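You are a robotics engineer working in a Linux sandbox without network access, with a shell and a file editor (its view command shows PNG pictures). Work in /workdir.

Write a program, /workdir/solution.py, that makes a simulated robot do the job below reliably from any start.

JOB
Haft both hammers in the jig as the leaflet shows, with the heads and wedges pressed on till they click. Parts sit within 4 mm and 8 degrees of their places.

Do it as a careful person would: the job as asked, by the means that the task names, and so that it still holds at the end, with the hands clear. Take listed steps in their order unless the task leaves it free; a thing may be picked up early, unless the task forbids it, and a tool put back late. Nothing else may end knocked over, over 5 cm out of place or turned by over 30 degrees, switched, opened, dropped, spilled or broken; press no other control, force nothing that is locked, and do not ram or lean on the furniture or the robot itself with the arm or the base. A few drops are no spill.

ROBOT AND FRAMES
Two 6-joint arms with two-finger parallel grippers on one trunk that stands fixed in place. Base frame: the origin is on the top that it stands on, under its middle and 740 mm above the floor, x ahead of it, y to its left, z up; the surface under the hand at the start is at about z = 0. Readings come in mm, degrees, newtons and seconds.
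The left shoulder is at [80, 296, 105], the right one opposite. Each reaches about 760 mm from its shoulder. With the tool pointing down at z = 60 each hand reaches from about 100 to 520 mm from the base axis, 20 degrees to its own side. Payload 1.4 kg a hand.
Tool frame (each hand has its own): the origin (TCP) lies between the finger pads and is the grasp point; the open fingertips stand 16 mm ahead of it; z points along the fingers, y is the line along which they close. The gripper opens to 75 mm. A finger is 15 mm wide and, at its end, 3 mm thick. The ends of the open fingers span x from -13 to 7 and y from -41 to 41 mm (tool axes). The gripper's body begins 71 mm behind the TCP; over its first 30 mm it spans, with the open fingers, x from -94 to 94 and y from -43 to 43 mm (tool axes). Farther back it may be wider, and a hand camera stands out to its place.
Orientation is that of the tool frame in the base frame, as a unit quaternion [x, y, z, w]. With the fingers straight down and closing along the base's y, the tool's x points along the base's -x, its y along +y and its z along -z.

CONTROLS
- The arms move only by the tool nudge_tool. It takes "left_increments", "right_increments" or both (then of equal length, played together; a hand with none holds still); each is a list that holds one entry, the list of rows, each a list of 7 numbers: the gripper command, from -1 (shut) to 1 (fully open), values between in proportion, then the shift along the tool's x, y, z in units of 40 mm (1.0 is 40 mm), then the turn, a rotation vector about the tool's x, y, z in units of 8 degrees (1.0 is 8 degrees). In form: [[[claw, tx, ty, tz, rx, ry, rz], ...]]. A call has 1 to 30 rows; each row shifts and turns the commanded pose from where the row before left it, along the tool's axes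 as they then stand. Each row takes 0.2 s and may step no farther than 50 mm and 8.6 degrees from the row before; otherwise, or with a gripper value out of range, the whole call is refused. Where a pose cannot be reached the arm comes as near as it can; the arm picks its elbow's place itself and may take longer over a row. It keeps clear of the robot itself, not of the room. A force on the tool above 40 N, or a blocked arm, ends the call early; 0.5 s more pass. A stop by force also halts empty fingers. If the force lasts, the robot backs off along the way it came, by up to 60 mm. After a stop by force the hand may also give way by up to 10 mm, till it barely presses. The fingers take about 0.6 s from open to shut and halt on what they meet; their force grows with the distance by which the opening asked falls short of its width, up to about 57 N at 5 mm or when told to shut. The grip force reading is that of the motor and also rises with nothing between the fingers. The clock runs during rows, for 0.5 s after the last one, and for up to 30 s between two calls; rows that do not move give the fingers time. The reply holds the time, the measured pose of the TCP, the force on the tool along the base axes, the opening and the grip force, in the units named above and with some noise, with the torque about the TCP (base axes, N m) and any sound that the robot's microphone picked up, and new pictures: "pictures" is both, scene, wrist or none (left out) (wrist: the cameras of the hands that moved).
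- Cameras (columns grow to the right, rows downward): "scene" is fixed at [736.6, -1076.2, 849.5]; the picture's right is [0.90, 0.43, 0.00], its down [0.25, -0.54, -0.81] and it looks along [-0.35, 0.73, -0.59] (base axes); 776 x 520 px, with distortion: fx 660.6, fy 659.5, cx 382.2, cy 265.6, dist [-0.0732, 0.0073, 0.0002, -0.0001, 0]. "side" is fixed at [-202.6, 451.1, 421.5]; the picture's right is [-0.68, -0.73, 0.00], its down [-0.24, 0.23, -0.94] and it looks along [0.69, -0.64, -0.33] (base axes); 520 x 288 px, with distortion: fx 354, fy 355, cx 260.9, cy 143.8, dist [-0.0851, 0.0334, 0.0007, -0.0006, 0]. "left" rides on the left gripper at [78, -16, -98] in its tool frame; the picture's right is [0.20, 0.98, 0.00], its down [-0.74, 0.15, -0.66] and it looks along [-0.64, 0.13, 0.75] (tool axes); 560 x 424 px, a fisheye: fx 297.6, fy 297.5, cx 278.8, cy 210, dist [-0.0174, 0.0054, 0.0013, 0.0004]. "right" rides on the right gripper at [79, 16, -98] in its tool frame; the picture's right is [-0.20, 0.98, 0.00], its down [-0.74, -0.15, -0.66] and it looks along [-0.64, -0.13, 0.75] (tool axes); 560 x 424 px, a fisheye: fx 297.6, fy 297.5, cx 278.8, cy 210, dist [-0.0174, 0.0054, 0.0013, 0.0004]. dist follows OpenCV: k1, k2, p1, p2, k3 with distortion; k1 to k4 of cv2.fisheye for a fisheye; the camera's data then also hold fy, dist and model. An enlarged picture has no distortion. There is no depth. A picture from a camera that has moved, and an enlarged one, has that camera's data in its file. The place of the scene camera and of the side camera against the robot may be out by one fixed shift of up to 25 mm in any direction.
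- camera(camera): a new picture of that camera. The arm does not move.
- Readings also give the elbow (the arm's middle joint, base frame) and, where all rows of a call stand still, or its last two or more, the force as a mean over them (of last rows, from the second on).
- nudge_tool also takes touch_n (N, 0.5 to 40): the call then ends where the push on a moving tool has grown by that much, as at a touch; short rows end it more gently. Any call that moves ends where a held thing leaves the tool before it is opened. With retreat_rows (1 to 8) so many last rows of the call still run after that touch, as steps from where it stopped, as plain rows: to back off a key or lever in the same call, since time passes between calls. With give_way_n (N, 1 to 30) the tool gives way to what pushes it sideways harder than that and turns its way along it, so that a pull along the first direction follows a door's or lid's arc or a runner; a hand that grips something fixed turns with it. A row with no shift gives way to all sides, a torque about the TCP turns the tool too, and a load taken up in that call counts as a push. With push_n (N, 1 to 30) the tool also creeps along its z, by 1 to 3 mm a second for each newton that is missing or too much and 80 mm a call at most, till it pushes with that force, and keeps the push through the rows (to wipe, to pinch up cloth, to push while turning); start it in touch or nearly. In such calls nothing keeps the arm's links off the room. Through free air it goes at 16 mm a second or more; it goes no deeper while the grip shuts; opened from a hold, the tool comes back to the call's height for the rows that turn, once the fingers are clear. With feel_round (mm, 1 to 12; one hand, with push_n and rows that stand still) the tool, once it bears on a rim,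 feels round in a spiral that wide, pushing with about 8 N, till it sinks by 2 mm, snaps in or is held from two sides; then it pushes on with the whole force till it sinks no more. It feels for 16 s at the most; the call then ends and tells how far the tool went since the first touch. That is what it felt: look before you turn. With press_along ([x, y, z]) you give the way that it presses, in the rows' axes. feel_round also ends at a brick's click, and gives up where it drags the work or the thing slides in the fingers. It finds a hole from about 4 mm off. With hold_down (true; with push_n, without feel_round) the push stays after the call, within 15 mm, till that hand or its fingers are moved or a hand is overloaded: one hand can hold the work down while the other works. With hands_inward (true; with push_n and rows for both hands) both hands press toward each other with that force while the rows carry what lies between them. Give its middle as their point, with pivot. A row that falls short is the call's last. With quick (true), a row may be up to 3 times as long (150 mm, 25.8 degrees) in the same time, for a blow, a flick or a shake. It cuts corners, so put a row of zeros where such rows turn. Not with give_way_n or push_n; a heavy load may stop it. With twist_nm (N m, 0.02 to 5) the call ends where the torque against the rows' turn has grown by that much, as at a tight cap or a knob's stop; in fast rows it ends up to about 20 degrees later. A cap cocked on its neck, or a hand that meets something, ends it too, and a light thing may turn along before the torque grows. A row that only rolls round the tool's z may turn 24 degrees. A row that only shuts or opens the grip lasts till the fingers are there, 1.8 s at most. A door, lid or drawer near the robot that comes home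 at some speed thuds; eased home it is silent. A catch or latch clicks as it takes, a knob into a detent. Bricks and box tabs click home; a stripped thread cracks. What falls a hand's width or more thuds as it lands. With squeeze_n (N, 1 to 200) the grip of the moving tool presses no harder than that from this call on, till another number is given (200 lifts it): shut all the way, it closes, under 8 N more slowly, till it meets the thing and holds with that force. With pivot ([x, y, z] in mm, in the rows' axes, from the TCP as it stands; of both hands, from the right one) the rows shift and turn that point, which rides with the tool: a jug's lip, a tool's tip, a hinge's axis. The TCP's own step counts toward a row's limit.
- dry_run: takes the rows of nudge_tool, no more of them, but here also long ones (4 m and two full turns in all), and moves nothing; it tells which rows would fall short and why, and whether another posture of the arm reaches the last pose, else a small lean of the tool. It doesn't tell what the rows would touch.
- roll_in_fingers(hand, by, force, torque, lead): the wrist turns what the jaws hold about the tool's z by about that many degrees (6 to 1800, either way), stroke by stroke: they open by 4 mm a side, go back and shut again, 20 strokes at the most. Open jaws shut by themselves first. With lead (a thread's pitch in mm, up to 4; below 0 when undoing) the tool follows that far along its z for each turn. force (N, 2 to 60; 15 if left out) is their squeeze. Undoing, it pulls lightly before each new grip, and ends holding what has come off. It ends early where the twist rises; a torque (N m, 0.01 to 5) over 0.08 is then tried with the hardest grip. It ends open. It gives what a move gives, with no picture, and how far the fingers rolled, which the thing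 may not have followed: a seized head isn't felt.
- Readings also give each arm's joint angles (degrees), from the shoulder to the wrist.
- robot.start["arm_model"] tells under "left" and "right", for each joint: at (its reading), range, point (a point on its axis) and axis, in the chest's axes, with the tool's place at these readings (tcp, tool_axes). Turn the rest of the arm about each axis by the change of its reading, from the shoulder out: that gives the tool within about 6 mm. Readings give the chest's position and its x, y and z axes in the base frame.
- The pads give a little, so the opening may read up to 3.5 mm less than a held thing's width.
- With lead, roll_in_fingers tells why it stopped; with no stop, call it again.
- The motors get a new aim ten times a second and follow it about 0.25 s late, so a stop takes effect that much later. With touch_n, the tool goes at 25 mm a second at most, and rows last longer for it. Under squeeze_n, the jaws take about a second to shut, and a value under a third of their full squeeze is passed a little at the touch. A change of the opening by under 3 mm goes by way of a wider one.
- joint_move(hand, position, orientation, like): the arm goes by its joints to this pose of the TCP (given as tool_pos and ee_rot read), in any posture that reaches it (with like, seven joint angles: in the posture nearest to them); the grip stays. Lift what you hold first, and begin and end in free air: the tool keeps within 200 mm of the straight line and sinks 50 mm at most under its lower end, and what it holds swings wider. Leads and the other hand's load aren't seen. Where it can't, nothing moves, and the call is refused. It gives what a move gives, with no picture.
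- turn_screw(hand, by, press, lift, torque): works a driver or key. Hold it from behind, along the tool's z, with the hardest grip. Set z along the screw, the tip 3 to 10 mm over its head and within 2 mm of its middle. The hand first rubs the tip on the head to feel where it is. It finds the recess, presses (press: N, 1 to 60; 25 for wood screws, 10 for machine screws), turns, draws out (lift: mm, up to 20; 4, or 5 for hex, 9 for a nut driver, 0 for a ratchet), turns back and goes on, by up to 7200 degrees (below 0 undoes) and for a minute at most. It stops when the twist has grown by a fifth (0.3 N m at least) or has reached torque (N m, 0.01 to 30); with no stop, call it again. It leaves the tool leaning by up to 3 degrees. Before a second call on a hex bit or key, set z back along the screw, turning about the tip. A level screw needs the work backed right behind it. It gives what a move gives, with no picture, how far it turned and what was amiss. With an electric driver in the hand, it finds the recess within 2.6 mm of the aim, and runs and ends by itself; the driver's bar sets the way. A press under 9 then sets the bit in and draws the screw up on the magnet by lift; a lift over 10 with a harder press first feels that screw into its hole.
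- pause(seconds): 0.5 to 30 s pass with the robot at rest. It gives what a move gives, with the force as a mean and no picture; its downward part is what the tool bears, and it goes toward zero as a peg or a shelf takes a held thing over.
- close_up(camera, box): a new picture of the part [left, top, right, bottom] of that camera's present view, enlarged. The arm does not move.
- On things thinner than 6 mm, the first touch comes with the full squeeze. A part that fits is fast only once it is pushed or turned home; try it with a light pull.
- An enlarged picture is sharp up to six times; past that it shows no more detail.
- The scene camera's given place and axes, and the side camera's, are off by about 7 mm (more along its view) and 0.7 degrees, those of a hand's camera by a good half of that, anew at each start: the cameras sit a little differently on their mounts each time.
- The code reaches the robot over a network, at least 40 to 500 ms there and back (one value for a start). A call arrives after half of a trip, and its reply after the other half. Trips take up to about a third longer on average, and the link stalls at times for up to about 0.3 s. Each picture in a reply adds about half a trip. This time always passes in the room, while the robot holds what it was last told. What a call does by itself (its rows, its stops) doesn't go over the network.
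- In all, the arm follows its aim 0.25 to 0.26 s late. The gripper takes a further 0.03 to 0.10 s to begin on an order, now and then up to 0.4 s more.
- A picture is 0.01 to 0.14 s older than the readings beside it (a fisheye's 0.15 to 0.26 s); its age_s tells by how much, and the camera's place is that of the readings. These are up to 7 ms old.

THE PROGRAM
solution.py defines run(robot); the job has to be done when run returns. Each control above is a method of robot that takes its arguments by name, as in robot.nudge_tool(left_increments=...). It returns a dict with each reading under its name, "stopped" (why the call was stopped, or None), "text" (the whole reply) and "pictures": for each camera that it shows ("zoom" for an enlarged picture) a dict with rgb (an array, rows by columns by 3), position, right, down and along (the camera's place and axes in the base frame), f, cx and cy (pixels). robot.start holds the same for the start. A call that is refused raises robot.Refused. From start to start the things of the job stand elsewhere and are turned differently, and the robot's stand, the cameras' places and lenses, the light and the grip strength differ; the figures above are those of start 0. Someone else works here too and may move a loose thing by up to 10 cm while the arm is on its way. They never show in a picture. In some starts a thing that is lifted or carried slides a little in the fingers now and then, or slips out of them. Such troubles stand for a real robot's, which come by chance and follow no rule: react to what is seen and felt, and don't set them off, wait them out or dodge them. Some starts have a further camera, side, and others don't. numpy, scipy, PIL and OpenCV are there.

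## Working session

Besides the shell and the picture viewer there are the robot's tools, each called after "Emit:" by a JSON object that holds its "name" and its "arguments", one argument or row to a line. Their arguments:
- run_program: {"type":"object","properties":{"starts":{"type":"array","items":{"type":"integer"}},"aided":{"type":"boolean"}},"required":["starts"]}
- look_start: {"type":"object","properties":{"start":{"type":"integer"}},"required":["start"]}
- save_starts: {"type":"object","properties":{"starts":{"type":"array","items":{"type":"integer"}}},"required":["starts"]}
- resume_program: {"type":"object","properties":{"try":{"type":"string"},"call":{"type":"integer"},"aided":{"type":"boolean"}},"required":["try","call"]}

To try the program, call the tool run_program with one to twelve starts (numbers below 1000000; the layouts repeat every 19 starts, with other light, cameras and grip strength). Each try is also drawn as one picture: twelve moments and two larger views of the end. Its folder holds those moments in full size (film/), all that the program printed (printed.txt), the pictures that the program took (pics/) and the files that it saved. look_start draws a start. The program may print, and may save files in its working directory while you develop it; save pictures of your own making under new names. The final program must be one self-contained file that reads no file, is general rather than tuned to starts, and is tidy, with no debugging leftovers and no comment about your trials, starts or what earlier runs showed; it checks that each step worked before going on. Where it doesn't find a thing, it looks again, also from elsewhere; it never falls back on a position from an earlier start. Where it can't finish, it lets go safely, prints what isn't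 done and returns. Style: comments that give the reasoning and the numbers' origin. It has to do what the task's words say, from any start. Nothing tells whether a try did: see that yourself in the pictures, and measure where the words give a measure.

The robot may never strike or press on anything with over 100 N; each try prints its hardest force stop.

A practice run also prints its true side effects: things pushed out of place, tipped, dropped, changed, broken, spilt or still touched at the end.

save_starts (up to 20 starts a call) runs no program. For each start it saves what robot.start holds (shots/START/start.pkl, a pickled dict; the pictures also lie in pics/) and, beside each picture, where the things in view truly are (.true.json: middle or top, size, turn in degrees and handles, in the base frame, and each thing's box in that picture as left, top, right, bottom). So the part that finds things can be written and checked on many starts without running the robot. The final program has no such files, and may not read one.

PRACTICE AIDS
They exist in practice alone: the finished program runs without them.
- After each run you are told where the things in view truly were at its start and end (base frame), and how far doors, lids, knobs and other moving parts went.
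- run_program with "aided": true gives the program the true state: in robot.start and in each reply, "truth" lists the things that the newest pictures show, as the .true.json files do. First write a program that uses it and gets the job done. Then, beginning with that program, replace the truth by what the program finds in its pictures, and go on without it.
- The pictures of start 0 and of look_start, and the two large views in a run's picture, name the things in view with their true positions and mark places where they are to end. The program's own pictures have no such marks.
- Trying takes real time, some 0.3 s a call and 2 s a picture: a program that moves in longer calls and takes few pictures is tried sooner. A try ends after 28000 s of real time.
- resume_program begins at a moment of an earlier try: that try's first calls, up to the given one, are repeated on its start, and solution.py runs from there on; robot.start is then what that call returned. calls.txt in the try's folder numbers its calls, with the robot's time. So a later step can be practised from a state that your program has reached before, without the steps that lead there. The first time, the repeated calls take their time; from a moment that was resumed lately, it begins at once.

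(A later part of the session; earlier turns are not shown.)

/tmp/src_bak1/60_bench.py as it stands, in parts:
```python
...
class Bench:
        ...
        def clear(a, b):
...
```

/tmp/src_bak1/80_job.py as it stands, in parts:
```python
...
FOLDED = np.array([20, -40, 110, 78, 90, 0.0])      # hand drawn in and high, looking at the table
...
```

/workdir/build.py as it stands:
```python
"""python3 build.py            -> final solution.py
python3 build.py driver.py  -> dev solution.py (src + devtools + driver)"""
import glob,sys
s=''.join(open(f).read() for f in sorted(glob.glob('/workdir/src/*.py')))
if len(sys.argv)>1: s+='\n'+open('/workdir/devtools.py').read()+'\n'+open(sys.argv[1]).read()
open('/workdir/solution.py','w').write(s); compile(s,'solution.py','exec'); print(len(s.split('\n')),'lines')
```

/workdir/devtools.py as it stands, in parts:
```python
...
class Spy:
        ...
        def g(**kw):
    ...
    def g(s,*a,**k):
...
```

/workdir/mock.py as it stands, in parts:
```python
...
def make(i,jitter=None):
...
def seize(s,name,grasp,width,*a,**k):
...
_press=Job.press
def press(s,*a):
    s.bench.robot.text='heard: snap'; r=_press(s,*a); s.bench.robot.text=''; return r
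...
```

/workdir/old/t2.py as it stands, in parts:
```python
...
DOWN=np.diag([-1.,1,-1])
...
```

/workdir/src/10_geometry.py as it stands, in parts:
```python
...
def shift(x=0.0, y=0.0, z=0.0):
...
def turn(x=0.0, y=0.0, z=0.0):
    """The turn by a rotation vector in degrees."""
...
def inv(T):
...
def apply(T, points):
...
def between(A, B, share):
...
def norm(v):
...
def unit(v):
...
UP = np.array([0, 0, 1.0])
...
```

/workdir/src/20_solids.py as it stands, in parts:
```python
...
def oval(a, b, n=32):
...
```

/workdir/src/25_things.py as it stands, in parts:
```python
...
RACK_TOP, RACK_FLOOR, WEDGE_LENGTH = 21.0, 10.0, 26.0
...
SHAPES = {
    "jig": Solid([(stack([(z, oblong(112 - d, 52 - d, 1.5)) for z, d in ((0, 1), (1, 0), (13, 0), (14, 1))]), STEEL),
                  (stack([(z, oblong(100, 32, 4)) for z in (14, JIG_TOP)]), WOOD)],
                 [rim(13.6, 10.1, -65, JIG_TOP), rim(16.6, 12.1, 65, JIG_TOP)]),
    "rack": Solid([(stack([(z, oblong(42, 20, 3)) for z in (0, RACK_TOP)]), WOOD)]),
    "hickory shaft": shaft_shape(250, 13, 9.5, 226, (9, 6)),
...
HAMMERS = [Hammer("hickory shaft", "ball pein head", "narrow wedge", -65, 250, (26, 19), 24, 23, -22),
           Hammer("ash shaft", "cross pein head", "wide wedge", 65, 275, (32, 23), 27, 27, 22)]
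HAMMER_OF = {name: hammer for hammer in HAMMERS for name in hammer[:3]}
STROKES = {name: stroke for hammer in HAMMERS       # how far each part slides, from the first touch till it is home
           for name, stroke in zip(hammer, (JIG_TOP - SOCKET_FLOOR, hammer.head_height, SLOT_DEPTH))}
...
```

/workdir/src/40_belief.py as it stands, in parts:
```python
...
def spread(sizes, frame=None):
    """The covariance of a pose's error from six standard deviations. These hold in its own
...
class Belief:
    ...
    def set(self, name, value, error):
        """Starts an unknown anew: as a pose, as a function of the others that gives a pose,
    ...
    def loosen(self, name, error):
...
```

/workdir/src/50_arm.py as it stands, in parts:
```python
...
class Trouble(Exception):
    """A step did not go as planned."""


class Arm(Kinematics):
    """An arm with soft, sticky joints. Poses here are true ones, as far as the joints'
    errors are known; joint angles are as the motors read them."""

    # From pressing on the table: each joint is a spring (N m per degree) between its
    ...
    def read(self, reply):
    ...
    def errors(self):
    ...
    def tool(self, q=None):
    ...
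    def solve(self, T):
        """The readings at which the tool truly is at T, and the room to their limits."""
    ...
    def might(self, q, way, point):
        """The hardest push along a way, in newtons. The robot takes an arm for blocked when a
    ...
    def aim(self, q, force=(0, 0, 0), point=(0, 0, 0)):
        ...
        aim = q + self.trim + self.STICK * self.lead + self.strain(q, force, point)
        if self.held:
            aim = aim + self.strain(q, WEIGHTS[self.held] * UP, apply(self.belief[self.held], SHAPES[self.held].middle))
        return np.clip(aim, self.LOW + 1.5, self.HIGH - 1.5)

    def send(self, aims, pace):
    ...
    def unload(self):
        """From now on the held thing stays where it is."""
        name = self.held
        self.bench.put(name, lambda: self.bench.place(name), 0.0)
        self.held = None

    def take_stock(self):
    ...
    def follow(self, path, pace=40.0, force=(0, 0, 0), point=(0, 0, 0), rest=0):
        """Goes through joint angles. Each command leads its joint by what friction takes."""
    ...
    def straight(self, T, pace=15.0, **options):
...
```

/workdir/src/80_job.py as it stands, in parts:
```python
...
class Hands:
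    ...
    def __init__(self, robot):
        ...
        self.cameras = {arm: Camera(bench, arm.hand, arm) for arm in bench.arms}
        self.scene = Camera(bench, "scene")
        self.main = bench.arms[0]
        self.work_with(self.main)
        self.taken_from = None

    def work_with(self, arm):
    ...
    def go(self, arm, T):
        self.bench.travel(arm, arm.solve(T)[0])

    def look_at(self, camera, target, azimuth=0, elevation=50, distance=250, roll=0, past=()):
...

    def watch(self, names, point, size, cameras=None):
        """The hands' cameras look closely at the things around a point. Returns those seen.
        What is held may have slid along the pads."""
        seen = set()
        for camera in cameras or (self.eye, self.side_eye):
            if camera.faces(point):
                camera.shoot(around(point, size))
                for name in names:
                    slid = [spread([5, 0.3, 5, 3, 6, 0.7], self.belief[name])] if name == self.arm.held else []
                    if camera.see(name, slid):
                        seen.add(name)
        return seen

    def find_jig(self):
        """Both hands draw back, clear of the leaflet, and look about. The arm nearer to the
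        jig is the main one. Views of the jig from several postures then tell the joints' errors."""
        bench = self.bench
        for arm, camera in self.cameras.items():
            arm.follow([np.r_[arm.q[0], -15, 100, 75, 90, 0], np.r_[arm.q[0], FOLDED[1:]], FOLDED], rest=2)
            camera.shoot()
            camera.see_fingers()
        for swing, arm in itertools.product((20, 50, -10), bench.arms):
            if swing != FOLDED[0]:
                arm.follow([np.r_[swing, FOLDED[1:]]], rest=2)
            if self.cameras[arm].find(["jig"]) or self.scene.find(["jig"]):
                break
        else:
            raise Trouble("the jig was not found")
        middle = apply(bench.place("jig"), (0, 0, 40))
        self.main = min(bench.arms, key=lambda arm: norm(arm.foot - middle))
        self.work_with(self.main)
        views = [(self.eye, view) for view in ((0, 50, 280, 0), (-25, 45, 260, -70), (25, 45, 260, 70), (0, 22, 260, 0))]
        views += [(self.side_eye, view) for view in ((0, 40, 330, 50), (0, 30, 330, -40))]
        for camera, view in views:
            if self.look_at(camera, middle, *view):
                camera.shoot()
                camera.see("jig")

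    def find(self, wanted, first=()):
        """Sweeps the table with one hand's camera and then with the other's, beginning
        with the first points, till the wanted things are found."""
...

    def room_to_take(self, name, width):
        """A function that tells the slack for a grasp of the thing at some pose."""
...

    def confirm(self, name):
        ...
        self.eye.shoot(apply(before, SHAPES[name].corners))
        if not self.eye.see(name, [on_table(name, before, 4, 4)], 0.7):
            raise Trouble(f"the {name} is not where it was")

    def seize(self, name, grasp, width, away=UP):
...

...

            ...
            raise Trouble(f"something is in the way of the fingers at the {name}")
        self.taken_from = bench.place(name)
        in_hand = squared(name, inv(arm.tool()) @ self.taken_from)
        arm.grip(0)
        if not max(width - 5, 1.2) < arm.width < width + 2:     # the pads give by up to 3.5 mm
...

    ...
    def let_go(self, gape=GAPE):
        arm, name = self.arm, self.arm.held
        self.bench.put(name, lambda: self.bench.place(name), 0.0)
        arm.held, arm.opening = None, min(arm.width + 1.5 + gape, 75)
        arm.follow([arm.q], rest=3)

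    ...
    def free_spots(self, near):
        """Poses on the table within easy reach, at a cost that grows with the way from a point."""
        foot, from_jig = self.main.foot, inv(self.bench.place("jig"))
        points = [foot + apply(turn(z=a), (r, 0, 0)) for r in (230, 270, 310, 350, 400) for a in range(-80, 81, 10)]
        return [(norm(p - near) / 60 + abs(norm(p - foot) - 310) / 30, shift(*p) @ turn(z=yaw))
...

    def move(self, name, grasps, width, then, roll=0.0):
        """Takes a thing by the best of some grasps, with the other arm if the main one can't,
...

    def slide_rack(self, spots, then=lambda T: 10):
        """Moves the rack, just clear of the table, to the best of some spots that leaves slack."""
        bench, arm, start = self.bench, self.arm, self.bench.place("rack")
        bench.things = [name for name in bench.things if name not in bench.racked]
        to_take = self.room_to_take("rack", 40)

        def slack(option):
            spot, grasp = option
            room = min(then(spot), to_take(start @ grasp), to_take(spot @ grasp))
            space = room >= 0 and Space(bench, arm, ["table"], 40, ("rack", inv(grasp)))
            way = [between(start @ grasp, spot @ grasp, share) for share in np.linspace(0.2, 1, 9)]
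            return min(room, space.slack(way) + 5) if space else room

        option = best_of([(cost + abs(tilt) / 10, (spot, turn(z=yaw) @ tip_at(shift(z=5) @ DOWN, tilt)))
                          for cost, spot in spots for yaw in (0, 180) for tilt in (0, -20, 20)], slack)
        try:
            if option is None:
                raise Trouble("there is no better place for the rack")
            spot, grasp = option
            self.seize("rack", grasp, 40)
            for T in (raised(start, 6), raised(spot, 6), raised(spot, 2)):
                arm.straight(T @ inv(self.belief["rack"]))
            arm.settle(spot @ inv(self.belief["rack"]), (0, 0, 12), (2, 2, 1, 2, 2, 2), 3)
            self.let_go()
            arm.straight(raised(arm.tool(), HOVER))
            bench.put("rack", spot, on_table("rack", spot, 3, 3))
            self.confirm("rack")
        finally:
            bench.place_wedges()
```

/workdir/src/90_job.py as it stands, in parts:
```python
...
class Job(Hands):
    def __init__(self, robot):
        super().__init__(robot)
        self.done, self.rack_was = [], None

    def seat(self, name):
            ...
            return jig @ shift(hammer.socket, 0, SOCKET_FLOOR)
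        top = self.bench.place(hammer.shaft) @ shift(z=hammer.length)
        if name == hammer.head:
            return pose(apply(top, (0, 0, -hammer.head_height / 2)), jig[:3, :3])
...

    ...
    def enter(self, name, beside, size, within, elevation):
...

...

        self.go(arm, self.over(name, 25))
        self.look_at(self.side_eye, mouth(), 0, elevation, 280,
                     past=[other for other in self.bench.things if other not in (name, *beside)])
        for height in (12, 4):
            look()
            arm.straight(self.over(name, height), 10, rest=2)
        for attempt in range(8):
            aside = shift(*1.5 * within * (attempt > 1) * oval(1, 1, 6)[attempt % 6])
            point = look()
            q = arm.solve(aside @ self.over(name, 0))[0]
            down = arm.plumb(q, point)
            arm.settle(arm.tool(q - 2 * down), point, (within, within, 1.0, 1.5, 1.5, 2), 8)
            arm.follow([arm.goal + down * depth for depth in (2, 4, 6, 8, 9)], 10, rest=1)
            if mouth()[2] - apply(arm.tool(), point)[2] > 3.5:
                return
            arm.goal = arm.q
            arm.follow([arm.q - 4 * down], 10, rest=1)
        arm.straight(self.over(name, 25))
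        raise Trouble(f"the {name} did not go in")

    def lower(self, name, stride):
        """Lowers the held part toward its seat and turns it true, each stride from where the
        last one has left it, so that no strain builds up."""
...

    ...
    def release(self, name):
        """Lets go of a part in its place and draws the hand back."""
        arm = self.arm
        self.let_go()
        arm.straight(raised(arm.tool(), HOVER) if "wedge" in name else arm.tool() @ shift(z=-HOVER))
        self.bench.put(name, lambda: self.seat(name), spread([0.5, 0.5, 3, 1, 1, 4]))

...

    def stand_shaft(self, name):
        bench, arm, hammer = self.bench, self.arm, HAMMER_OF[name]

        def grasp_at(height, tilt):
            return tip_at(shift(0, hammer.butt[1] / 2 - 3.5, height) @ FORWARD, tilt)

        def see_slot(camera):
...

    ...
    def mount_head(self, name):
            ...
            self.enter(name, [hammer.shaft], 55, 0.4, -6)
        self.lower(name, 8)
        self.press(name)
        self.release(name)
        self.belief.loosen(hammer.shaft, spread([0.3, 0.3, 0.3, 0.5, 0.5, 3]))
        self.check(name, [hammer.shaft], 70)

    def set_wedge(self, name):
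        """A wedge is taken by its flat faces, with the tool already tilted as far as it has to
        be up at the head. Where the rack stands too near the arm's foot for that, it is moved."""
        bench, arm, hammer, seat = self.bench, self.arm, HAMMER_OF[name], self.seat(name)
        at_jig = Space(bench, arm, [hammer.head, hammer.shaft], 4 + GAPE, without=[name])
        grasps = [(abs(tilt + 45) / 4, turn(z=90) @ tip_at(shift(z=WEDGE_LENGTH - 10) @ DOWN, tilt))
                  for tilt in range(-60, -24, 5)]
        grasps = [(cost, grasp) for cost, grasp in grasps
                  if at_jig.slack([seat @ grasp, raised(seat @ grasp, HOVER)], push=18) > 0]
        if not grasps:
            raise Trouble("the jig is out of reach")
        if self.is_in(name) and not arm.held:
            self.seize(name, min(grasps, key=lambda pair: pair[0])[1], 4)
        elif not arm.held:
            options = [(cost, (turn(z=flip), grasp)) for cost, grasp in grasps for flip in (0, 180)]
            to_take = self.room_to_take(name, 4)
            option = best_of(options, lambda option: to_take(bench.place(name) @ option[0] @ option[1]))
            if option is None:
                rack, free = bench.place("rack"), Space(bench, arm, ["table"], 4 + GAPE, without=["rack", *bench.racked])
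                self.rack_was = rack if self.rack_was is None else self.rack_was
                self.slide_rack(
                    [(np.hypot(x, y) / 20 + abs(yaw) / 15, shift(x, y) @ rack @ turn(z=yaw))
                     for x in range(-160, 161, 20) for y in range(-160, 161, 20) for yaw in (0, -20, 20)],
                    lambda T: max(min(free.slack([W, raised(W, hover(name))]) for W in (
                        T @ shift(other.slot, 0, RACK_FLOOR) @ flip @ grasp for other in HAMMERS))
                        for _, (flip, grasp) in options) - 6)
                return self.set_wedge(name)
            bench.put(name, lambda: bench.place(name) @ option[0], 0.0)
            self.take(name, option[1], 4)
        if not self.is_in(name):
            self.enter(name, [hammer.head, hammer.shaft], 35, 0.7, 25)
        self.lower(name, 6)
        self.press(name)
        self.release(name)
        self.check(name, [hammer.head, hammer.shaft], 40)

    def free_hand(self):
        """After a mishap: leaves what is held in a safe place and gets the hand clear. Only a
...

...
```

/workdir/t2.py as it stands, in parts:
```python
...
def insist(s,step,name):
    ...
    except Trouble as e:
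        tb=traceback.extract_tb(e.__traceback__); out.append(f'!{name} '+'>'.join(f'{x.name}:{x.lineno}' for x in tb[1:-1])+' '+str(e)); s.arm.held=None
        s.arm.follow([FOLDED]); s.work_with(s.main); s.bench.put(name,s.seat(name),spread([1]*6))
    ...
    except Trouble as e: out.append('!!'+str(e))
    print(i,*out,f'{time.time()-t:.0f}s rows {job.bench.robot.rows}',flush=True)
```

```bash
cd /workdir; python3 - <<'E'
p='src/50_arm.py'; s=open(p).read()
s=s.replace('''    """A step did not go as planned."""

''','''    """A step did not go as planned."""


class Lost(Trouble):
    """A thing is nowhere to be seen."""

''')
open(p,'w').write(s)

p='src/80_job.py'; s=open(p).read()
s=s.replace('''        self.scene = Camera(bench, "scene")
        self.main = bench.arms[0]
        self.work_with(self.main)
        self.taken_from = None
''','''        self.scene, self.scene_is_true = Camera(bench, "scene"), False
        self.main = bench.arms[0]
        self.work_with(self.main)
''')
s=s.replace('''        self.bench.travel(arm, arm.solve(T)[0])
''','''        q, room = arm.solve(T)
        if room < 0:
            raise Trouble(f"the {arm.hand} arm cannot reach there")
        self.bench.travel(arm, q)
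''')
a=s.index("    def watch("); b=s.index("    def room_to_take(")
s=s[:a]+'''    def watch(self, names, point, size, cameras=None):
        """Looks closely at the things around a point, and returns those seen. It takes two
        views to tell depth, so the scene camera stands in for a hand's that misses something.
        What is held may have slid along the pads."""
        seen, whole = set(), 0
        for camera in cameras or [self.eye, self.side_eye] + [self.scene] * self.scene_is_true:
            if whole < 2 and camera.faces(point):
                camera.shoot(around(point, size))
                found = {name for name in names if camera.see(
                    name, [spread([5, 0.3, 5, 3, 6, 0.7], self.belief[name])] * (name == self.arm.held))}
                seen, whole = seen | found, whole + ({names[0], names[-1]} <= found)
        return seen

    def spot_jig(self):
        """With both hands drawn in, clear of everything, looks about for the jig."""
        for swing, arm in itertools.product((FOLDED[0], 50, -10, 75, -35), self.bench.arms):
            arm.follow([np.r_[swing, FOLDED[1:]]], rest=2)
            if self.cameras[arm].find(["jig"]) or self.scene.find(["jig"]):
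                return
        raise Lost("the jig was not found")

    def find_jig(self):
        """The arm nearer to the jig is the main one. Views of the jig then tell where the scene
        camera truly is and, from several postures, the joints' errors."""
        bench = self.bench
        for arm, camera in self.cameras.items():        # back first: the leaflet may be close ahead
            arm.follow([np.r_[arm.q[0], -15, 100, 75, 90, 0], np.r_[arm.q[0], FOLDED[1:]], FOLDED], rest=2)
            camera.shoot()
            camera.see_fingers()
        self.spot_jig()
        bench.site = bench.place("jig")
        middle = apply(bench.site, (0, 0, 40))
        self.main = min(bench.arms, key=lambda arm: norm(arm.foot - middle))
        self.work_with(self.main)
        self.scene.shoot(around(middle, 200))
        self.scene_is_true = bool(self.scene.see("jig", least=0.7))
        views = [(self.eye, view) for view in ((0, 50, 280, 0), (-25, 45, 260, -70), (25, 45, 260, 70), (0, 22, 260, 0))]
        views += [(self.side_eye, view) for view in ((0, 40, 330, 50), (0, 30, 330, -40))]
        for camera, view in views:
            if self.look_at(camera, middle, *view):
                camera.shoot()
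                camera.see("jig")
        bench.site = bench.place("jig")

    def find(self, wanted, lost_at=None):
        """Sweeps the table till the wanted things are found: where one was lost, around
        the jig, then all that the arms can reach. The scene camera follows each sweep."""
        bench, fallen = self.bench, lost_at is not None
        bench.forget(wanted)

        def missing():
            return [name for name in wanted if name not in bench.things]

        def rings(centre, radii, angles):
            return [centre + apply(turn(z=angle), (r, 0, 0)) for r in radii for angle in angles]

        by_jig = apply(bench.site, [(0, -130, 0), (220, -20, 0), (-220, -20, 0), (330, -60, 0), (-330, -60, 0), (0, -220, 0),
                                    (-250, -170, 0), (250, -170, 0), (320, 90, 0), (-320, 90, 0), (0, 100, 0)])
        sweeps = [(self.eye, 55, [lost_at * [1, 1, 0]])] if fallen else []
        sweeps += [(self.eye, 55, by_jig), (self.side_eye, 50, by_jig)]
        sweeps += [(camera, 55, rings(camera.arm.foot, (450, 240), range(-80, 81, 40))) for camera in (self.eye, self.side_eye)]
        sweeps += [(self.eye, 35, by_jig)]
        for camera, elevation, targets in sweeps:
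            bench.travel(self.helper if camera is self.eye else self.arm, FOLDED)
            for target in targets:
                if missing() and self.look_at(camera, target, 0, elevation, 320):
                    camera.find(missing(), fallen)
            if missing() and self.scene_is_true:
                self.scene.find(missing(), fallen)
            if not missing():
                return
        raise Lost(f"not found: {', '.join(missing())}")

'''+s[b:]
s=s.replace('''        if not self.eye.see(name, [on_table(name, before, 4, 4)], 0.7):
''','''        wider = [on_table(name, before, 4, 4)]
        if name in STROKES and name not in self.bench.racked:
            wider.append(on_table(name, before, 8, 6) + self.eye.leaning(name, before) / 4)
        if not self.eye.see(name, wider, 0.7):
''')
s=s.replace('''        self.taken_from = bench.place(name)
        in_hand = squared(name, inv(arm.tool()) @ self.taken_from)
''','''        in_hand = squared(name, inv(arm.tool()) @ bench.place(name))
''')
s=s.replace('''        arm, name = self.arm, self.arm.held
        self.bench.put(name, lambda: self.bench.place(name), 0.0)
        arm.held, arm.opening = None, min(arm.width + 1.5 + gape, 75)
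''','''        arm = self.arm
        arm.unload()
        arm.opening = min(arm.width + 1.5 + gape, 75)
''')
s=s.replace('''        foot, from_jig = self.main.foot, inv(self.bench.place("jig"))
''','''        foot, from_jig = self.main.foot, inv(self.bench.site)
''')
s=s.replace('''    def move(self, name, grasps''','''    def put_aside(self):
        """Lays the held thing on any free spot, any way up that the hand can manage."""
        arm, name = self.arm, self.arm.held
        space, to_tool = Space(self.bench, arm, ["table"], arm.width + GAPE), inv(self.belief[name])
        ways = [(abs(pitch) / 3 + bool(roll), on_floor(SHAPES[name], turn(y=pitch) @ turn(x=roll) @ lying_poses(name)[0]))
                for roll in (0, 90, 180, 270) for pitch in (0, -15, 15, -30, 30)]
        options = [(cost + more, spot @ way) for cost, spot in self.free_spots(arm.tool()[:3, 3]) for more, way in ways]
        where = best_of(options, lambda T: space.slack([T @ to_tool, raised(T @ to_tool, HOVER)], 8))
        if where is None:
            raise Trouble(f"there is no room to lay the {name} down")
        self.lay_down(where)

    def move(self, name, grasps''')
s=s.replace('''        bench.things = [name for name in bench.things if name not in bench.racked]
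''','''        bench.forget(bench.racked)
''')
open(p,'w').write(s)

p='src/90_job.py'; s=open(p).read()
s=s.replace('''        self.done, self.rack_was = [], None
''','''        self.done, self.attempt, self.rack_was = [], 0, None
        self.to_rack = None     # while a wedge is on its way back to the rack: how it is to stand there
''')
s=s.replace('''        top = self.bench.place(hammer.shaft) @ shift(z=hammer.length)
''','''        if name == hammer.wedge and self.to_rack is not None:
            return self.bench.pocket(name) @ self.to_rack
        top = self.bench.place(hammer.shaft) @ shift(z=hammer.length)
''')
a=s.index("        self.go(arm, self.over(name, 25))\n        self.look_at(self.side_eye, mouth()"); b=s.index("    def lower(")
s=s[:a]+'''        self.go(arm, self.over(name, 25))
        for azimuth, ring in ((0, 0), (40, 1.5 * within), (-40, 3 * within)):
            self.look_at(self.side_eye, mouth(), azimuth, elevation, 280,
                         past=[other for other in self.bench.things if other not in (name, *beside)])
            for height in (12, 4):
                look()
                arm.straight(self.over(name, height), 10, rest=2)
            for aside in [(0, 0), *oval(ring, ring, 6 if ring else 1)]:
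                point = look()
                q = arm.solve(shift(*aside) @ self.over(name, 0))[0]
                down = arm.plumb(q, point)
                arm.settle(arm.tool(q - 2 * down), point, (within, within, 1.0, 1.5, 1.5, 2), 8)
                arm.follow([arm.goal + down * depth for depth in (2, 4, 6, 8, 9)], 10, rest=1)
                if mouth()[2] - apply(arm.tool(), point)[2] > 3.5:
                    return
                arm.goal = arm.q
                arm.follow([arm.q - 4 * down], 10, rest=1)
            arm.straight(self.over(name, 25))
            self.belief.loosen(name, spread([1.5, 0.3, 1.5, 1, 1, 1], self.belief[name]))
        raise Trouble(f"the {name} did not go in")

'''+s[b:]
a=s.index("    def press("); b=s.index("    def stand_shaft(")
s=s[:a]+'''    def press(self, name, q, point, most=32, way=-UP):
        """From the joint angles q, presses with a point of the tool, harder and harder, till the
        part clicks or the arm can do no more."""
        arm = self.arm
        arm.goal, arm.lead, most = q, np.zeros(6), min(most, arm.might(q, way, point))
        with contextlib.suppress(Trouble):
            for force in [*range(4, most, 4), most]:
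                if name not in self.bench.clicked:
                    arm.follow([q], 14, force * unit(way), point, rest=1)
        arm.follow([arm.q], 14, rest=2)

    def release(self, name):
        """Lets go of a part in its place and draws the hand back."""
        bench, arm = self.bench, self.arm
        self.let_go()
        bench.put(name, lambda: self.seat(name), spread([0.5, 0.5, 3, 1, 1, 4]))
        if self.to_rack is not None:
            self.to_rack = None
            bench.racked.add(name)
            bench.place_wedges()
        arm.straight(raised(arm.tool(), HOVER) if "wedge" in name else arm.tool() @ shift(z=-HOVER))

    def sits(self, name):
        """Of the 4 mm and 8 degrees allowed, some are kept for the error of measuring; fewer
        if a part has been set anew and is still no better."""
        miss, (mm, degrees) = self.miss(name), (2.5, 5) if self.attempt < 3 else (3.3, 7)
        return norm(miss[:3]) < mm and norm(miss[3:]) < degrees

    def check(self, name, beside, size):
        """Measures how a part sits. A wedge that has clicked is fast as it is."""
        top = apply(self.seat(name), (0, 0, SHAPES[name].corners[:, 2].max() - size / 4))
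        if name not in self.watch([*beside, name], top, size):
            self.look_at(self.eye, top, 0, 25, 170)
            if name not in self.watch([*beside, name], top, size):
                raise Trouble(f"the {name} is not seen in its place")
        clicked, miss = name in self.bench.clicked, self.miss(name)
        if not (clicked or "shaft" in name or self.attempt >= 3 and miss[2] < 0.7):
            raise Trouble(f"the {name} has not clicked")
        if not (self.sits(name) or clicked and "wedge" in name):
            raise Trouble(f"the {name} sits {norm(miss[:3]):.1f} mm and {norm(miss[3:]):.1f} degrees off")

'''+s[b:]
s=s.replace('''        self.lower(name, 8)
        self.press(name)
        self.release(name)
        self.belief.loosen(hammer.shaft, spread([0.3, 0.3, 0.3, 0.5, 0.5, 3]))
        self.check(name, [hammer.shaft], 70)
''','''        self.lower(name, 8)
        self.press(name, self.arm.q, self.belief[name][:3, 3], 8)
        self.release(name)
        self.belief.loosen(hammer.shaft, spread([0.3, 0.3, 0.3, 0.5, 0.5, 3]))
        if name not in bench.clicked:
            self.drive_home(name)
        self.check(name, [hammer.shaft], 70)

    def drive_home(self, name):
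        """A tight head takes some 20 N, more than a level hand can give. So the fingertips press
        from above, on either side of the eye, where the tenon does not come through. Pushing
        a little away from the robot as well eases the wrist."""
        arm, hammer, tips = self.arm, HAMMER_OF[name], np.array([6, 0, 16.0])
        opening = 0.85 * hammer.butt[0]
        space = Space(self.bench, arm, [name, hammer.shaft], opening)

        def on_top(hold, height=0):
            return raised(self.seat(name) @ hold, hammer.head_height / 2 + height)

        def look():
            if name not in self.watch([hammer.shaft, name], self.seat(name)[:3, 3], 65) or not self.is_in(name):
                raise Trouble(f"the {name} is not seen on its shaft")

        holds = [(abs(yaw) / 10, turn(z=90 + yaw) @ tip_at(DOWN, tilt)) for yaw in range(-30, 31, 10) for tilt in range(-60, -24, 5)]
        hold = best_of([(cost - arm.might(arm.solve(on_top(hold))[0], -UP, tips), hold) for cost, hold in holds],
                       lambda hold: space.slack([on_top(hold), on_top(hold, 35)]))
        if hold is None:
            raise Trouble(f"the top of the {name} is out of reach")
        arm.opening = opening
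        self.go(arm, on_top(hold, 35))
        look()
        arm.straight(on_top(hold, 15), 10, rest=2)
        arm.settle(on_top(hold, 14), tips, (1, 1, 2, 2, 2, 2), 3)
        arm.straight(on_top(hold), 8)
        q, ahead = arm.goal, unit(on_top(hold)[:3, 2] * [1, 1, 0])
        for lean in (0, 0.15, 0.15):
            self.press(name, q, tips, way=lean * ahead - UP)
        arm.straight(on_top(hold, HOVER))
        self.belief.loosen(name, spread([0.3, 0.3, 4, 0.5, 0.5, 3]))
        self.belief.loosen(hammer.shaft, spread([0.3, 0.3, 0.3, 0.5, 0.5, 3]))

    def rack_wedge(self, name):
        """A fallen wedge can only be pinched by its edges, and a hand that holds it so cannot
        reach the slot. It is stood in the rack again. Standing it up turns the hand by a right
        angle, which the table allows only from about half of that, one way or the other."""
        bench, arm, width = self.bench, self.arm, np.ptp(SHAPES[name].corners[:, 1])

        def pinch(tilt, yaw):       # 7 mm from the thick end, with the fingertips on the table
            return shift(2.3, 0, WEDGE_LENGTH - 7) @ turn(y=-90) @ turn(z=yaw) @ tip_at(DOWN, tilt)

        if not arm.held:
            at_rack = Space(bench, arm, ["rack"], width + GAPE, without=[name])
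            options = [(abs(tilt - best) / 2, (pinch(tilt, yaw), turn(z=flip))) for best, yaw in ((-45, 180), (35, 0))
                       for tilt in (best - 3, best, best + 3) for flip in (0, 180)]
            to_take = self.room_to_take(name, width)

            def slack(option, lying):
                T = bench.pocket(name) @ option[1] @ option[0]
                return min(to_take(lying @ option[0]), at_rack.slack([T, raised(T, HOVER)], 1))

            option = best_of(options, lambda option: slack(option, bench.place(name)))
            if option is None:
                self.move(name, [(abs(tilt) / 8, pinch(tilt, yaw)) for tilt in range(-40, 31, 10) for yaw in (0, 180)],
                          width, lambda T: max(slack(option, T) for _, option in options))
                return self.rack_wedge(name)
            self.to_rack = option[1]
            self.take(name, option[0], width)
        if not self.is_in(name):
            self.enter(name, ["rack"], 45, 0.7, 30)
        self.lower(name, 6)
        self.release(name)
''')
s=s.replace('''        bench, arm, hammer, seat = self.bench, self.arm, HAMMER_OF[name], self.seat(name)
        at_jig = Space(bench, arm, [hammer.head, hammer.shaft], 4 + GAPE, without=[name])
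''','''        bench, arm, hammer = self.bench, self.arm, HAMMER_OF[name]
        if self.to_rack is not None or not (arm.held or name in bench.racked or self.is_in(name)):
            self.rack_wedge(name)
        seat, at_jig = self.seat(name), Space(bench, arm, [hammer.head, hammer.shaft], 4 + GAPE, without=[name])
''')
s=s.replace('''        grasps = [(cost, grasp) for cost, grasp in grasps
                  if at_jig.slack([seat @ grasp, raised(seat @ grasp, HOVER)], push=18) > 0]
''','''        grasps = [(cost, grasp) for cost, grasp in grasps if at_jig.slack([seat @ grasp, raised(seat @ grasp, HOVER)]) > 0
                  and arm.might(arm.solve(seat @ grasp)[0], -UP, (0, 0, 10)) >= 15]
''')
s=s.replace('''        self.lower(name, 6)
        self.press(name)
''','''        self.lower(name, 6)
        self.press(name, arm.q, self.belief[name][:3, 3])
''')
a=s.index("    def free_hand(")
s=s[:a]+'''    def return_rack(self, _):
        self.slide_rack([(np.hypot(x, y) / 2, shift(x, y) @ self.rack_was) for x in (-15, 0, 15) for y in (-15, 0, 15)])

    def free_hand(self):
        """After a mishap: leaves what is held in a safe place and gets the hand clear. Only a
        wedge stays in the hand, since it is hard to pick up from the table."""
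        arm = self.arm
        with contextlib.suppress(Trouble):
            arm.grip(arm.opening)       # tells whether the load is still there
        if arm.held in STROKES and self.is_in(arm.held):
            self.release(arm.held)
        elif arm.held and "wedge" not in arm.held:
            self.put_aside()
        space = Space(self.bench, arm)
        if space.clearance(arm.q) < 15:
            ways = [raised(arm.tool() @ shift(z=-back), up) for back, up in ((0, 30), (30, 0), (20, 20), (0, 0))]
            arm.straight(max(ways[:1 if arm.held else None], key=lambda T: space.slack([T])), 10)
        self.work_with(self.main)

    def check_jig(self):
        """If the jig has been moved, finds it again. The parts in it have gone with it."""
        bench, before = self.bench, self.bench.place("jig")
        middle = apply(before, (0, 0, 40))
        for camera in [self.scene] * self.scene_is_true + [self.side_eye]:
            if camera is self.scene or self.look_at(camera, middle, 0, 40, 330):
                camera.shoot(around(middle, 150))
                if camera.see("jig", [on_table("jig", before, 5, 3)], 0.7):
                    break
        else:
            for arm in bench.arms:
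                bench.travel(arm, FOLDED)
            bench.forget(["jig", *self.done])
            self.spot_jig()
        for name in self.done:
            bench.put(name, lambda: self.seat(name), spread([0.4, 0.4, 0.3, 0.4, 0.4, 4]))

    def is_at(self, name, place, error):
        """Looks whether a part is at place(), give or take an error."""
        top = apply(place(), (0, 0, SHAPES[name].corners[:, 2].max()))
        self.bench.put(name, place, error)
        self.look_at(self.eye, top, 0, 25, 200)
        return name in self.watch([name], top, min(1.5 * SHAPES[name].radius, 60))

    def recover(self, name):
        """Finds out where a part has got to: into its place, into the rack or onto the table."""
        bench = self.bench
        self.free_hand()
        self.check_jig()
        if self.arm.held and self.to_rack is None:
            return
        last = bench.place(name)[:3, 3]
        if not self.arm.held and name in STROKES:
            self.to_rack, off = None, last - self.seat(name)[:3, 3]
            if norm(off[:2]) < 30 and off[2] > -15 and self.is_at(
                    name, lambda: raised(self.seat(name), 4), spread([0.7, 0.7, 5, 2, 2, 5])):
                return
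        if name == "rack" or "wedge" in name:
            bench.forget({*bench.racked, name} - {self.arm.held})
            self.find(["rack"], bench.place("rack")[:3, 3])
            if name == "rack" or self.arm.held:
                return
            bench.racked.add(name)
            if self.is_at(name, lambda: bench.pocket(name), spread([0.5, 0.5, 2, 3, 3, 3])):
                return
            bench.racked.remove(name)
        self.find([name], last)

    def insist(self, step, name):
        for self.attempt in range(8):
            try:
                if self.attempt:
                    self.recover(name)
                self.bench.travel(self.helper, FOLDED)
                self.bench.listen_for = name
                return step(name)
            except Lost:
                raise
            except Trouble as trouble:
                print(f"Trouble with the {name}: {trouble}.")
        raise Trouble(f"the {name} could not be put in its place")

    def do(self):
        """The leaflet's order: both shafts, both heads, both wedges. The hammer farther from
        the helper comes first each time, so that the other does not block its view."""
        self.find_jig()
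        self.find(["rack"] + [name for hammer in HAMMERS for name in (hammer.shaft, hammer.head)])
        hammers = sorted(HAMMERS, key=lambda hammer: -norm(self.seat(hammer.shaft)[:3, 3] - self.helper.foot))
        for k, step in enumerate((self.stand_shaft, self.mount_head, self.set_wedge)):
            for hammer in hammers:
                self.insist(step, hammer[k])
                self.done.append(hammer[k])
        for hammer in hammers:      # pressing the wedge may have turned a hammer in its socket
            if abs(self.miss(hammer.head)[5]) > 6:
                self.insist(self.mount_head, hammer.head)
        if self.rack_was is not None:
            self.insist(self.return_rack, "rack")

    def withdraw(self):
        for _ in range(3):
            with contextlib.suppress(Trouble):
                self.free_hand()
                if self.arm.held:
                    self.put_aside()
                for arm in (self.helper, self.arm):
                    self.bench.travel(arm, FOLDED)
                return
        raise Trouble("the hands could not be drawn back")


def run(robot):
    job = Job(robot)
    for part in (job.do, job.withdraw):
        try:
            part()
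        except Trouble as trouble:
            print(f"Stopped: {trouble}.")
    left = [name for name in STROKES if name not in job.done]
    print(f"Not done: {', '.join(left)}." if left else "Both hammers are hafted.")
'''
open(p,'w').write(s)
E
python3 build.py; sed -i 's/def press(s,\*a):/def press(s,*a,**k):/; s/s.bench.robot.text=.heard: snap.; r=_press(s,\*a);/s.bench.robot.text="heard: snap" if "ball" not in a[0] or k else ""; r=_press(s,*a,**k); s.mights=getattr(s,"mights",[])+[s.arm.might(a[1],k.get("way",-UP),a[2])];/' mock.py; sed -i 's/print(i,\*out,/print(i,*out,job.mights,/' t2.py
(OMP_NUM_THREADS=1 python3 t2.py 0 1 2 3 4 5 6 7 8 9 > /tmp/a.txt 2>&1 &  OMP_NUM_THREADS=1 python3 t2.py 10 11 12 13 14 15 16 17 18 > /tmp/b.txt 2>&1; wait); cat /tmp/a.txt /tmp/b.txt | cut -c1-330
```

```text
2002 lines
Still running in the background as job /tmp/bash_jobs.1000/3b646c63cd69 (pid 5662).
```

```bash
cd /workdir; sleep 200; cat /tmp/a.txt /tmp/b.txt | cut -c1-330
```

```text
0 [10, 10, 25, 29, 29, 22, 21] 37s rows 1091
1 [20, 22, 25, 25, 13, 22, 21] 37s rows 1066
2 narrow wedge: [('rack', True), ('narr', True)] [10, 14, 26, 30, 30, 22, 17] 322s rows 1210
3 [10, 10, 25, 29, 29, 22, 21] 29s rows 1116
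4 hickory shaft: [('hick', True), ('hick', True)] [30, 26, 29, 29, 19, 26, 22] 28s rows 1124
5 [10, 10, 25, 29, 29, 22, 21] 30s rows 1087
6 [20, 22, 25, 25, 13, 22, 21] 29s rows 1118
7 wide wedge: [('rack', True), ('wide', True)] [20, 22, 25, 25, 13, 18, 21] 51s rows 1194
8 [10, 10, 25, 29, 29, 22, 25] 33s rows 1123
9 [20, 22, 25, 25, 13, 22, 21] 34s rows 1105
10 wide wedge: [('rack', True), ('wide', True)] [30, 26, 29, 29, 19, 21, 22] 48s rows 1245
11 wide wedge: [('rack', True), ('wide', True)] [17, 32, 27, 31, 31, 19, 25] 130s rows 1268
12 [10, 10, 25, 29, 29, 22, 21] 37s rows 1105
13 [23, 23, 25, 25, 15, 23, 21] 38s rows 1091
14 [23, 23, 25, 25, 15, 23, 21] 34s rows 1109
15 [10, 10, 25, 29, 29, 22, 21] 34s rows 1135
16 [30, 26, 29, 29, 19, 26, 22] 33s rows 1103
17 hickory shaft: [('hick', True), ('hick', True)] [23, 23, 25, 25, 15, 23, 21] 30s rows 1161
18 [10, 10, 25, 29, 29, 22, 21] 27s rows 1103
```

```bash
cd /workdir; python3 - <<'E'
p='src/50_arm.py'; s=open(p).read()
s=s.replace('''        name = self.held
        self.bench.put(name, lambda: self.bench.place(name), 0.0)
        self.held = None
''','''        if self.held:
            self.bench.put(self.held, lambda: self.bench.place(self.held), 0.0)
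        self.held = None
''')
open(p,'w').write(s)

p='src/80_job.py'; s=open(p).read()
a=s.index("    def slide_rack(")
s=s[:a]+'''    def slide_rack(self, spots, then=lambda T: 10):
        """Moves the rack, just clear of the table, to the best of some spots that leaves slack."""
        bench, arm, start = self.bench, self.arm, self.bench.place("rack")
        bench.forget(bench.racked)
        to_take = self.room_to_take("rack", 40)
        grasps = [(abs(tilt) / 10, turn(z=yaw) @ tip_at(shift(z=5) @ DOWN, tilt)) for yaw in (0, 180) for tilt in (0, -20, 20)]
        grasps = [(cost, grasp) for cost, grasp in grasps if to_take(start @ grasp) >= 0]

        def slack(option):
            spot, grasp = option
            room = to_take(spot @ grasp)
            room = room if room < 0 else min(room, then(spot))
            if room < 0:
                return room
            way = [between(start @ grasp, spot @ grasp, share) for share in np.linspace(0.2, 1, 9)]
            return min(room, Space(bench, arm, ["table"], 40, ("rack", inv(grasp))).slack(way) + 5)

        option = best_of([(cost + more, (spot, grasp)) for cost, spot in spots for more, grasp in grasps], slack)
        try:
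            if option is None:
                raise Trouble("there is no better place for the rack")
            spot, grasp = option
            self.seize("rack", grasp, 40)
            for T in (raised(start, 6), raised(spot, 6), raised(spot, 2)):
                arm.straight(T @ inv(self.belief["rack"]))
            arm.settle(spot @ inv(self.belief["rack"]), (0, 0, 12), (2, 2, 1, 2, 2, 2), 3)
            self.let_go()
            arm.straight(raised(arm.tool(), HOVER))
            bench.put("rack", spot, on_table("rack", spot, 3, 3))
            self.confirm("rack")
        finally:
            bench.place_wedges()
'''
open(p,'w').write(s)

p='src/90_job.py'; s=open(p).read()
s=s.replace('''        def look():
            if name not in self.watch([hammer.shaft, name], self.seat(name)[:3, 3], 65) or not self.is_in(name):
                raise Trouble(f"the {name} is not seen on its shaft")

''','')
s=s.replace('''        self.go(arm, on_top(hold, 35))
        look()
''','''        self.go(arm, on_top(hold, 35))
        if name not in self.watch([hammer.shaft, name], self.seat(name)[:3, 3], 65) or not self.is_in(name):
            raise Trouble(f"the {name} is not seen on its shaft")
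''')
s=s.replace('''            bench.forget(["jig", *self.done])
            self.spot_jig()
''','''            things = bench.things
            bench.forget(["jig", *self.done])
            try:
                self.spot_jig()
            finally:
                bench.things = things
''')
s=s.replace('''        for self.attempt in range(8):
            try:
                if self.attempt:
''','''        searches = 0
        for self.attempt in range(8):
            try:
                if self.attempt:
''')
s=s.replace('''            except Lost:
                raise
            except Trouble as trouble:
                print(f"Trouble with the {name}: {trouble}.")
''','''            except Trouble as trouble:
                print(f"Trouble with the {name}: {trouble}.")
                searches += isinstance(trouble, Lost)
                if searches == 2:
                    break
''')
a=s.index("    def rack_wedge("); b=s.index("    def return_rack(")
s=s[:a]+'''    def shift_rack(self, then):
        """Slides the rack to the nearest place T where then(T, space) leaves a good slack."""
        bench, rack = self.bench, self.bench.place("rack")
        self.rack_was = rack if self.rack_was is None else self.rack_was
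        space = Space(bench, self.arm, ["table"], 13 + GAPE, without=["rack", *bench.racked])
        self.slide_rack([(np.hypot(x, y) / 20 + abs(yaw) / 15, shift(x, y) @ rack @ turn(z=yaw))
                         for x in range(-160, 161, 20) for y in range(-160, 161, 20) for yaw in (0, -20, 20)],
                        lambda T: then(T, space))

    def rack_wedge(self, name):
        """A fallen wedge can only be pinched by its edges, and a hand that holds it so cannot
        reach the slot. It is stood in the rack again. Standing it up turns the hand by a right
        angle, which the table allows only from about half of that, one way or the other."""
        bench, arm, width = self.bench, self.arm, np.ptp(SHAPES[name].corners[:, 1])

        def pinch(tilt, yaw):       # 7 mm from the thick end, with the fingertips on the table
            return shift(2.3, 0, WEDGE_LENGTH - 7) @ turn(y=-90) @ turn(z=yaw) @ tip_at(DOWN, tilt)

        def to_stand(option, rack, space):
            T = rack @ shift(HAMMER_OF[name].slot, 0, RACK_FLOOR) @ option[1] @ option[0]
            return space.slack([T, raised(T, HOVER)], 1)

        def possible(options):
            space = Space(bench, arm, ["rack"], width + GAPE, without=[name])
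            return [(cost, option) for cost, option in options if to_stand(option, bench.place("rack"), space) >= 0]

        if not arm.held:
            options = [(abs(tilt - best) / 2, (pinch(tilt, yaw), turn(z=flip))) for best, yaw in ((-45, 180), (35, 0))
                       for tilt in (best - 3, best, best + 3) for flip in (0, 180)]
            if not possible(options):
                self.shift_rack(lambda T, space: max(to_stand(option, T, space) for _, option in options) - 2)
            options, to_take = possible(options), self.room_to_take(name, width)
            if not best_of(options, lambda option: to_take(bench.place(name) @ option[0])):
                self.move(name, [(abs(tilt) / 8, pinch(tilt, yaw)) for tilt in range(-40, 31, 10) for yaw in (0, 180)],
                          width, lambda T: max([to_take(T @ option[0]) for _, option in options], default=-1))
            option = best_of(options, lambda option: to_take(bench.place(name) @ option[0]))
            if not option:
                raise Trouble(f"the {name} cannot be taken as it lies")
            self.to_rack = option[1]
            self.take(name, option[0], width)
        if not self.is_in(name):
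            self.enter(name, ["rack"], 45, 0.7, 30)
        self.lower(name, 6)
        self.release(name)

    def set_wedge(self, name):
        """A wedge is taken by its flat faces, with the tool already tilted as far as it has to
        be up at the head. Where the rack stands too near the arm's foot for that, it is moved."""
        bench, arm, hammer = self.bench, self.arm, HAMMER_OF[name]
        if self.to_rack is not None or not (arm.held or name in bench.racked or self.is_in(name)):
            self.rack_wedge(name)
        seat, at_jig = self.seat(name), Space(bench, arm, [hammer.head, hammer.shaft], 4 + GAPE, without=[name])
        grasps = [(abs(tilt + 45) / 4, turn(z=90) @ tip_at(shift(z=WEDGE_LENGTH - 10) @ DOWN, tilt))
                  for tilt in range(-60, -24, 5)]
        grasps = [(cost, grasp) for cost, grasp in grasps if at_jig.slack([seat @ grasp, raised(seat @ grasp, HOVER)]) > 0
                  and arm.might(arm.solve(seat @ grasp)[0], -UP, (0, 0, 10)) >= 15]
        if not grasps:
            raise Trouble("the jig is out of reach")
        options = [(cost, (turn(z=flip), grasp)) for cost, grasp in grasps for flip in (0, 180)]

        def best_option():
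            to_take = self.room_to_take(name, 4)
            return best_of(options, lambda option: to_take(bench.place(name) @ option[0] @ option[1]))

        def from_rack(rack, space):
            return min(max(space.slack([T, raised(T, hover(name))]) for T in (
                rack @ shift(HAMMER_OF[wedge].slot, 0, RACK_FLOOR) @ flip @ grasp for _, (flip, grasp) in options))
                for wedge in bench.racked) - 6

        if self.is_in(name) and not arm.held:
            self.seize(name, min(grasps, key=lambda pair: pair[0])[1], 4)
        elif not arm.held:
            option = best_option() or self.shift_rack(from_rack) or best_option()
            if not option:
                raise Trouble(f"the {name} is out of reach")
            bench.put(name, lambda: bench.place(name) @ option[0], 0.0)
            self.take(name, option[1], 4)
        if not self.is_in(name):
            self.enter(name, [hammer.head, hammer.shaft], 35, 0.7, 25)
        self.lower(name, 6)
        self.press(name, arm.q, self.belief[name][:3, 3])
        self.release(name)
        self.check(name, [hammer.head, hammer.shaft], 40)

'''+s[b:]
open(p,'w').write(s)
E
cat > t3.py <<'E'
"""mock: dropped wedge planning"""
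import sys; sys.path.insert(0,'/workdir')
from mock import *
import traceback
for i in map(int,sys.argv[1:]):
  rng=np.random.default_rng(i)
  for k in range(3):
    job=make(i%19); b=job.bench; job.grasps=[]; t=time.time()
    for h in HAMMERS:
        for n in h[:2]: b.put(n,job.seat(n),spread([1]*6)); job.done.append(n)
    name=HAMMERS[k%2].wedge; b.racked.discard(name); b.listen_for=name
    while True:
        c=b.place('rack')[:3,3]*(1-(u:=rng.uniform(-.2,1)))+b.place('jig')[:3,3]*u+np.r_[rng.normal(0,60,2),0]
        P=c+np.c_[oval(22,22,12),np.zeros(12)]
        if b.ground(P).max()==0 and b.to_leaflet(P).min()>0 and apart(np.c_[P,np.zeros(12)],moved(shift(*job.arm.foot),PLATE))>0: break
    b.put(name,shift(*c)@turn(z=rng.uniform(0,360))@lying_poses(name)[0],spread([1]*6)); loc=apply(inv(b.site),c)[:2].round()
    try: job.set_wedge(name); r='ok'
    except Trouble as e: tb=traceback.extract_tb(e.__traceback__); r='! '+'>'.join(f'{x.name}:{x.lineno}' for x in tb[1:-1])+' '+str(e)
    print(i,name,loc,r,[(g[0][:4],g[2]) for g in job.grasps],f'{time.time()-t:.0f}s',flush=True)
E
python3 build.py
(OMP_NUM_THREADS=1 timeout 560 python3 t3.py 0 2 4 11 7 5 > /tmp/a.txt 2>&1 &  OMP_NUM_THREADS=1 timeout 560 python3 t3.py 1 13 10 17 8 > /tmp/b.txt 2>&1; wait); cat /tmp/a.txt /tmp/b.txt | cut -c1-330
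```

```text
2023 lines
0 narrow wedge [ 31. -82.] ok [('narr', True), ('narr', True), ('narr', True)] 13s
0 wide wedge [ -46. -154.] ok [('wide', True), ('wide', True)] 5s
0 narrow wedge [-12.  81.] ! set_wedge:283>rack_wedge:266 neither arm can move the narrow wedge [] 0s
2 narrow wedge [ -25. -172.] ok [('narr', True), ('narr', True), ('rack', True), ('narr', True)] 25s
2 wide wedge [111. -77.] ! set_wedge:283>rack_wedge:266 neither arm can move the wide wedge [] 0s
2 narrow wedge [  30. -100.] ok [('narr', True), ('narr', True), ('rack', True), ('narr', True)] 24s
4 narrow wedge [-65. -88.] ok [('narr', True), ('narr', True), ('narr', True)] 13s
4 wide wedge [  33. -219.] ! set_wedge:283>rack_wedge:266 neither arm can move the wide wedge [] 0s
4 narrow wedge [-51. -97.] ok [('narr', True), ('narr', True), ('narr', True)] 12s
11 narrow wedge [ 100. -185.] ! set_wedge:283>rack_wedge:266 neither arm can move the narrow wedge [] 0s
11 wide wedge [-49.  83.] ! set_wedge:283>rack_wedge:266 neither arm can move the wide wedge [] 0s
11 narrow wedge [ 169. -103.] ok [('narr', True), ('narr', True), ('rack', True), ('narr', True)] 49s
7 narrow wedge [  86. -124.] ok [('narr', True), ('narr', True), ('narr', True)] 17s
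7 wide wedge [ 145. -176.] ok [('wide', True), ('wide', True), ('rack', True), ('wide', True)] 17s
7 narrow wedge [ 100. -137.] ok [('narr', True), ('narr', True)] 7s
5 narrow wedge [-34. -93.] ! set_wedge:283>rack_wedge:266 neither arm can move the narrow wedge [] 21s
5 wide wedge [  86. -144.] ! set_wedge:283>rack_wedge:266 neither arm can move the wide wedge [] 11s
5 narrow wedge [-62. -74.] ! set_wedge:283>rack_wedge:266 neither arm can move the narrow wedge [] 0s
1 narrow wedge [-171.  -87.] ! set_wedge:283>rack_wedge:266 neither arm can move the narrow wedge [] 17s
1 wide wedge [-185. -196.] ! set_wedge:283>rack_wedge:266 neither arm can move the wide wedge [] 17s
1 narrow wedge [-137.   29.] ! set_wedge:283>rack_wedge:266 neither arm can move the narrow wedge [] 0s
13 narrow wedge [  82. -189.] ! set_wedge:283>rack_wedge:266 neither arm can move the narrow wedge [] 34s
13 wide wedge [-149. -183.] ! set_wedge:283>rack_wedge:266 neither arm can move the wide wedge [] 16s
13 narrow wedge [ 57. -73.] ! set_wedge:283>rack_wedge:266 neither arm can move the narrow wedge [] 5s
10 narrow wedge [72. 82.] ok [('narr', True), ('narr', True), ('narr', True)] 21s
10 wide wedge [  36. -155.] ok [('wide', True), ('rack', True), ('wide', True)] 13s
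10 narrow wedge [86. 90.] ok [('narr', True), ('narr', True)] 9s
17 narrow wedge [  59. -157.] ! set_wedge:283>rack_wedge:266 neither arm can move the narrow wedge [] 30s
17 wide wedge [34. 78.] ! set_wedge:283>rack_wedge:266 neither arm can move the wide wedge [] 0s
17 narrow wedge [ -69. -192.] ! set_wedge:283>rack_wedge:266 neither arm can move the narrow wedge [] 21s
8 narrow wedge [ -50. -226.] ok [('narr', True), ('narr', True), ('narr', True)] 15s
8 wide wedge [ 40. -98.] ok [('wide', True), ('wide', True)] 8s
8 narrow wedge [ 74. -73.] ! set_wedge:283>rack_wedge:266 neither arm can move the narrow wedge [] 0s
```

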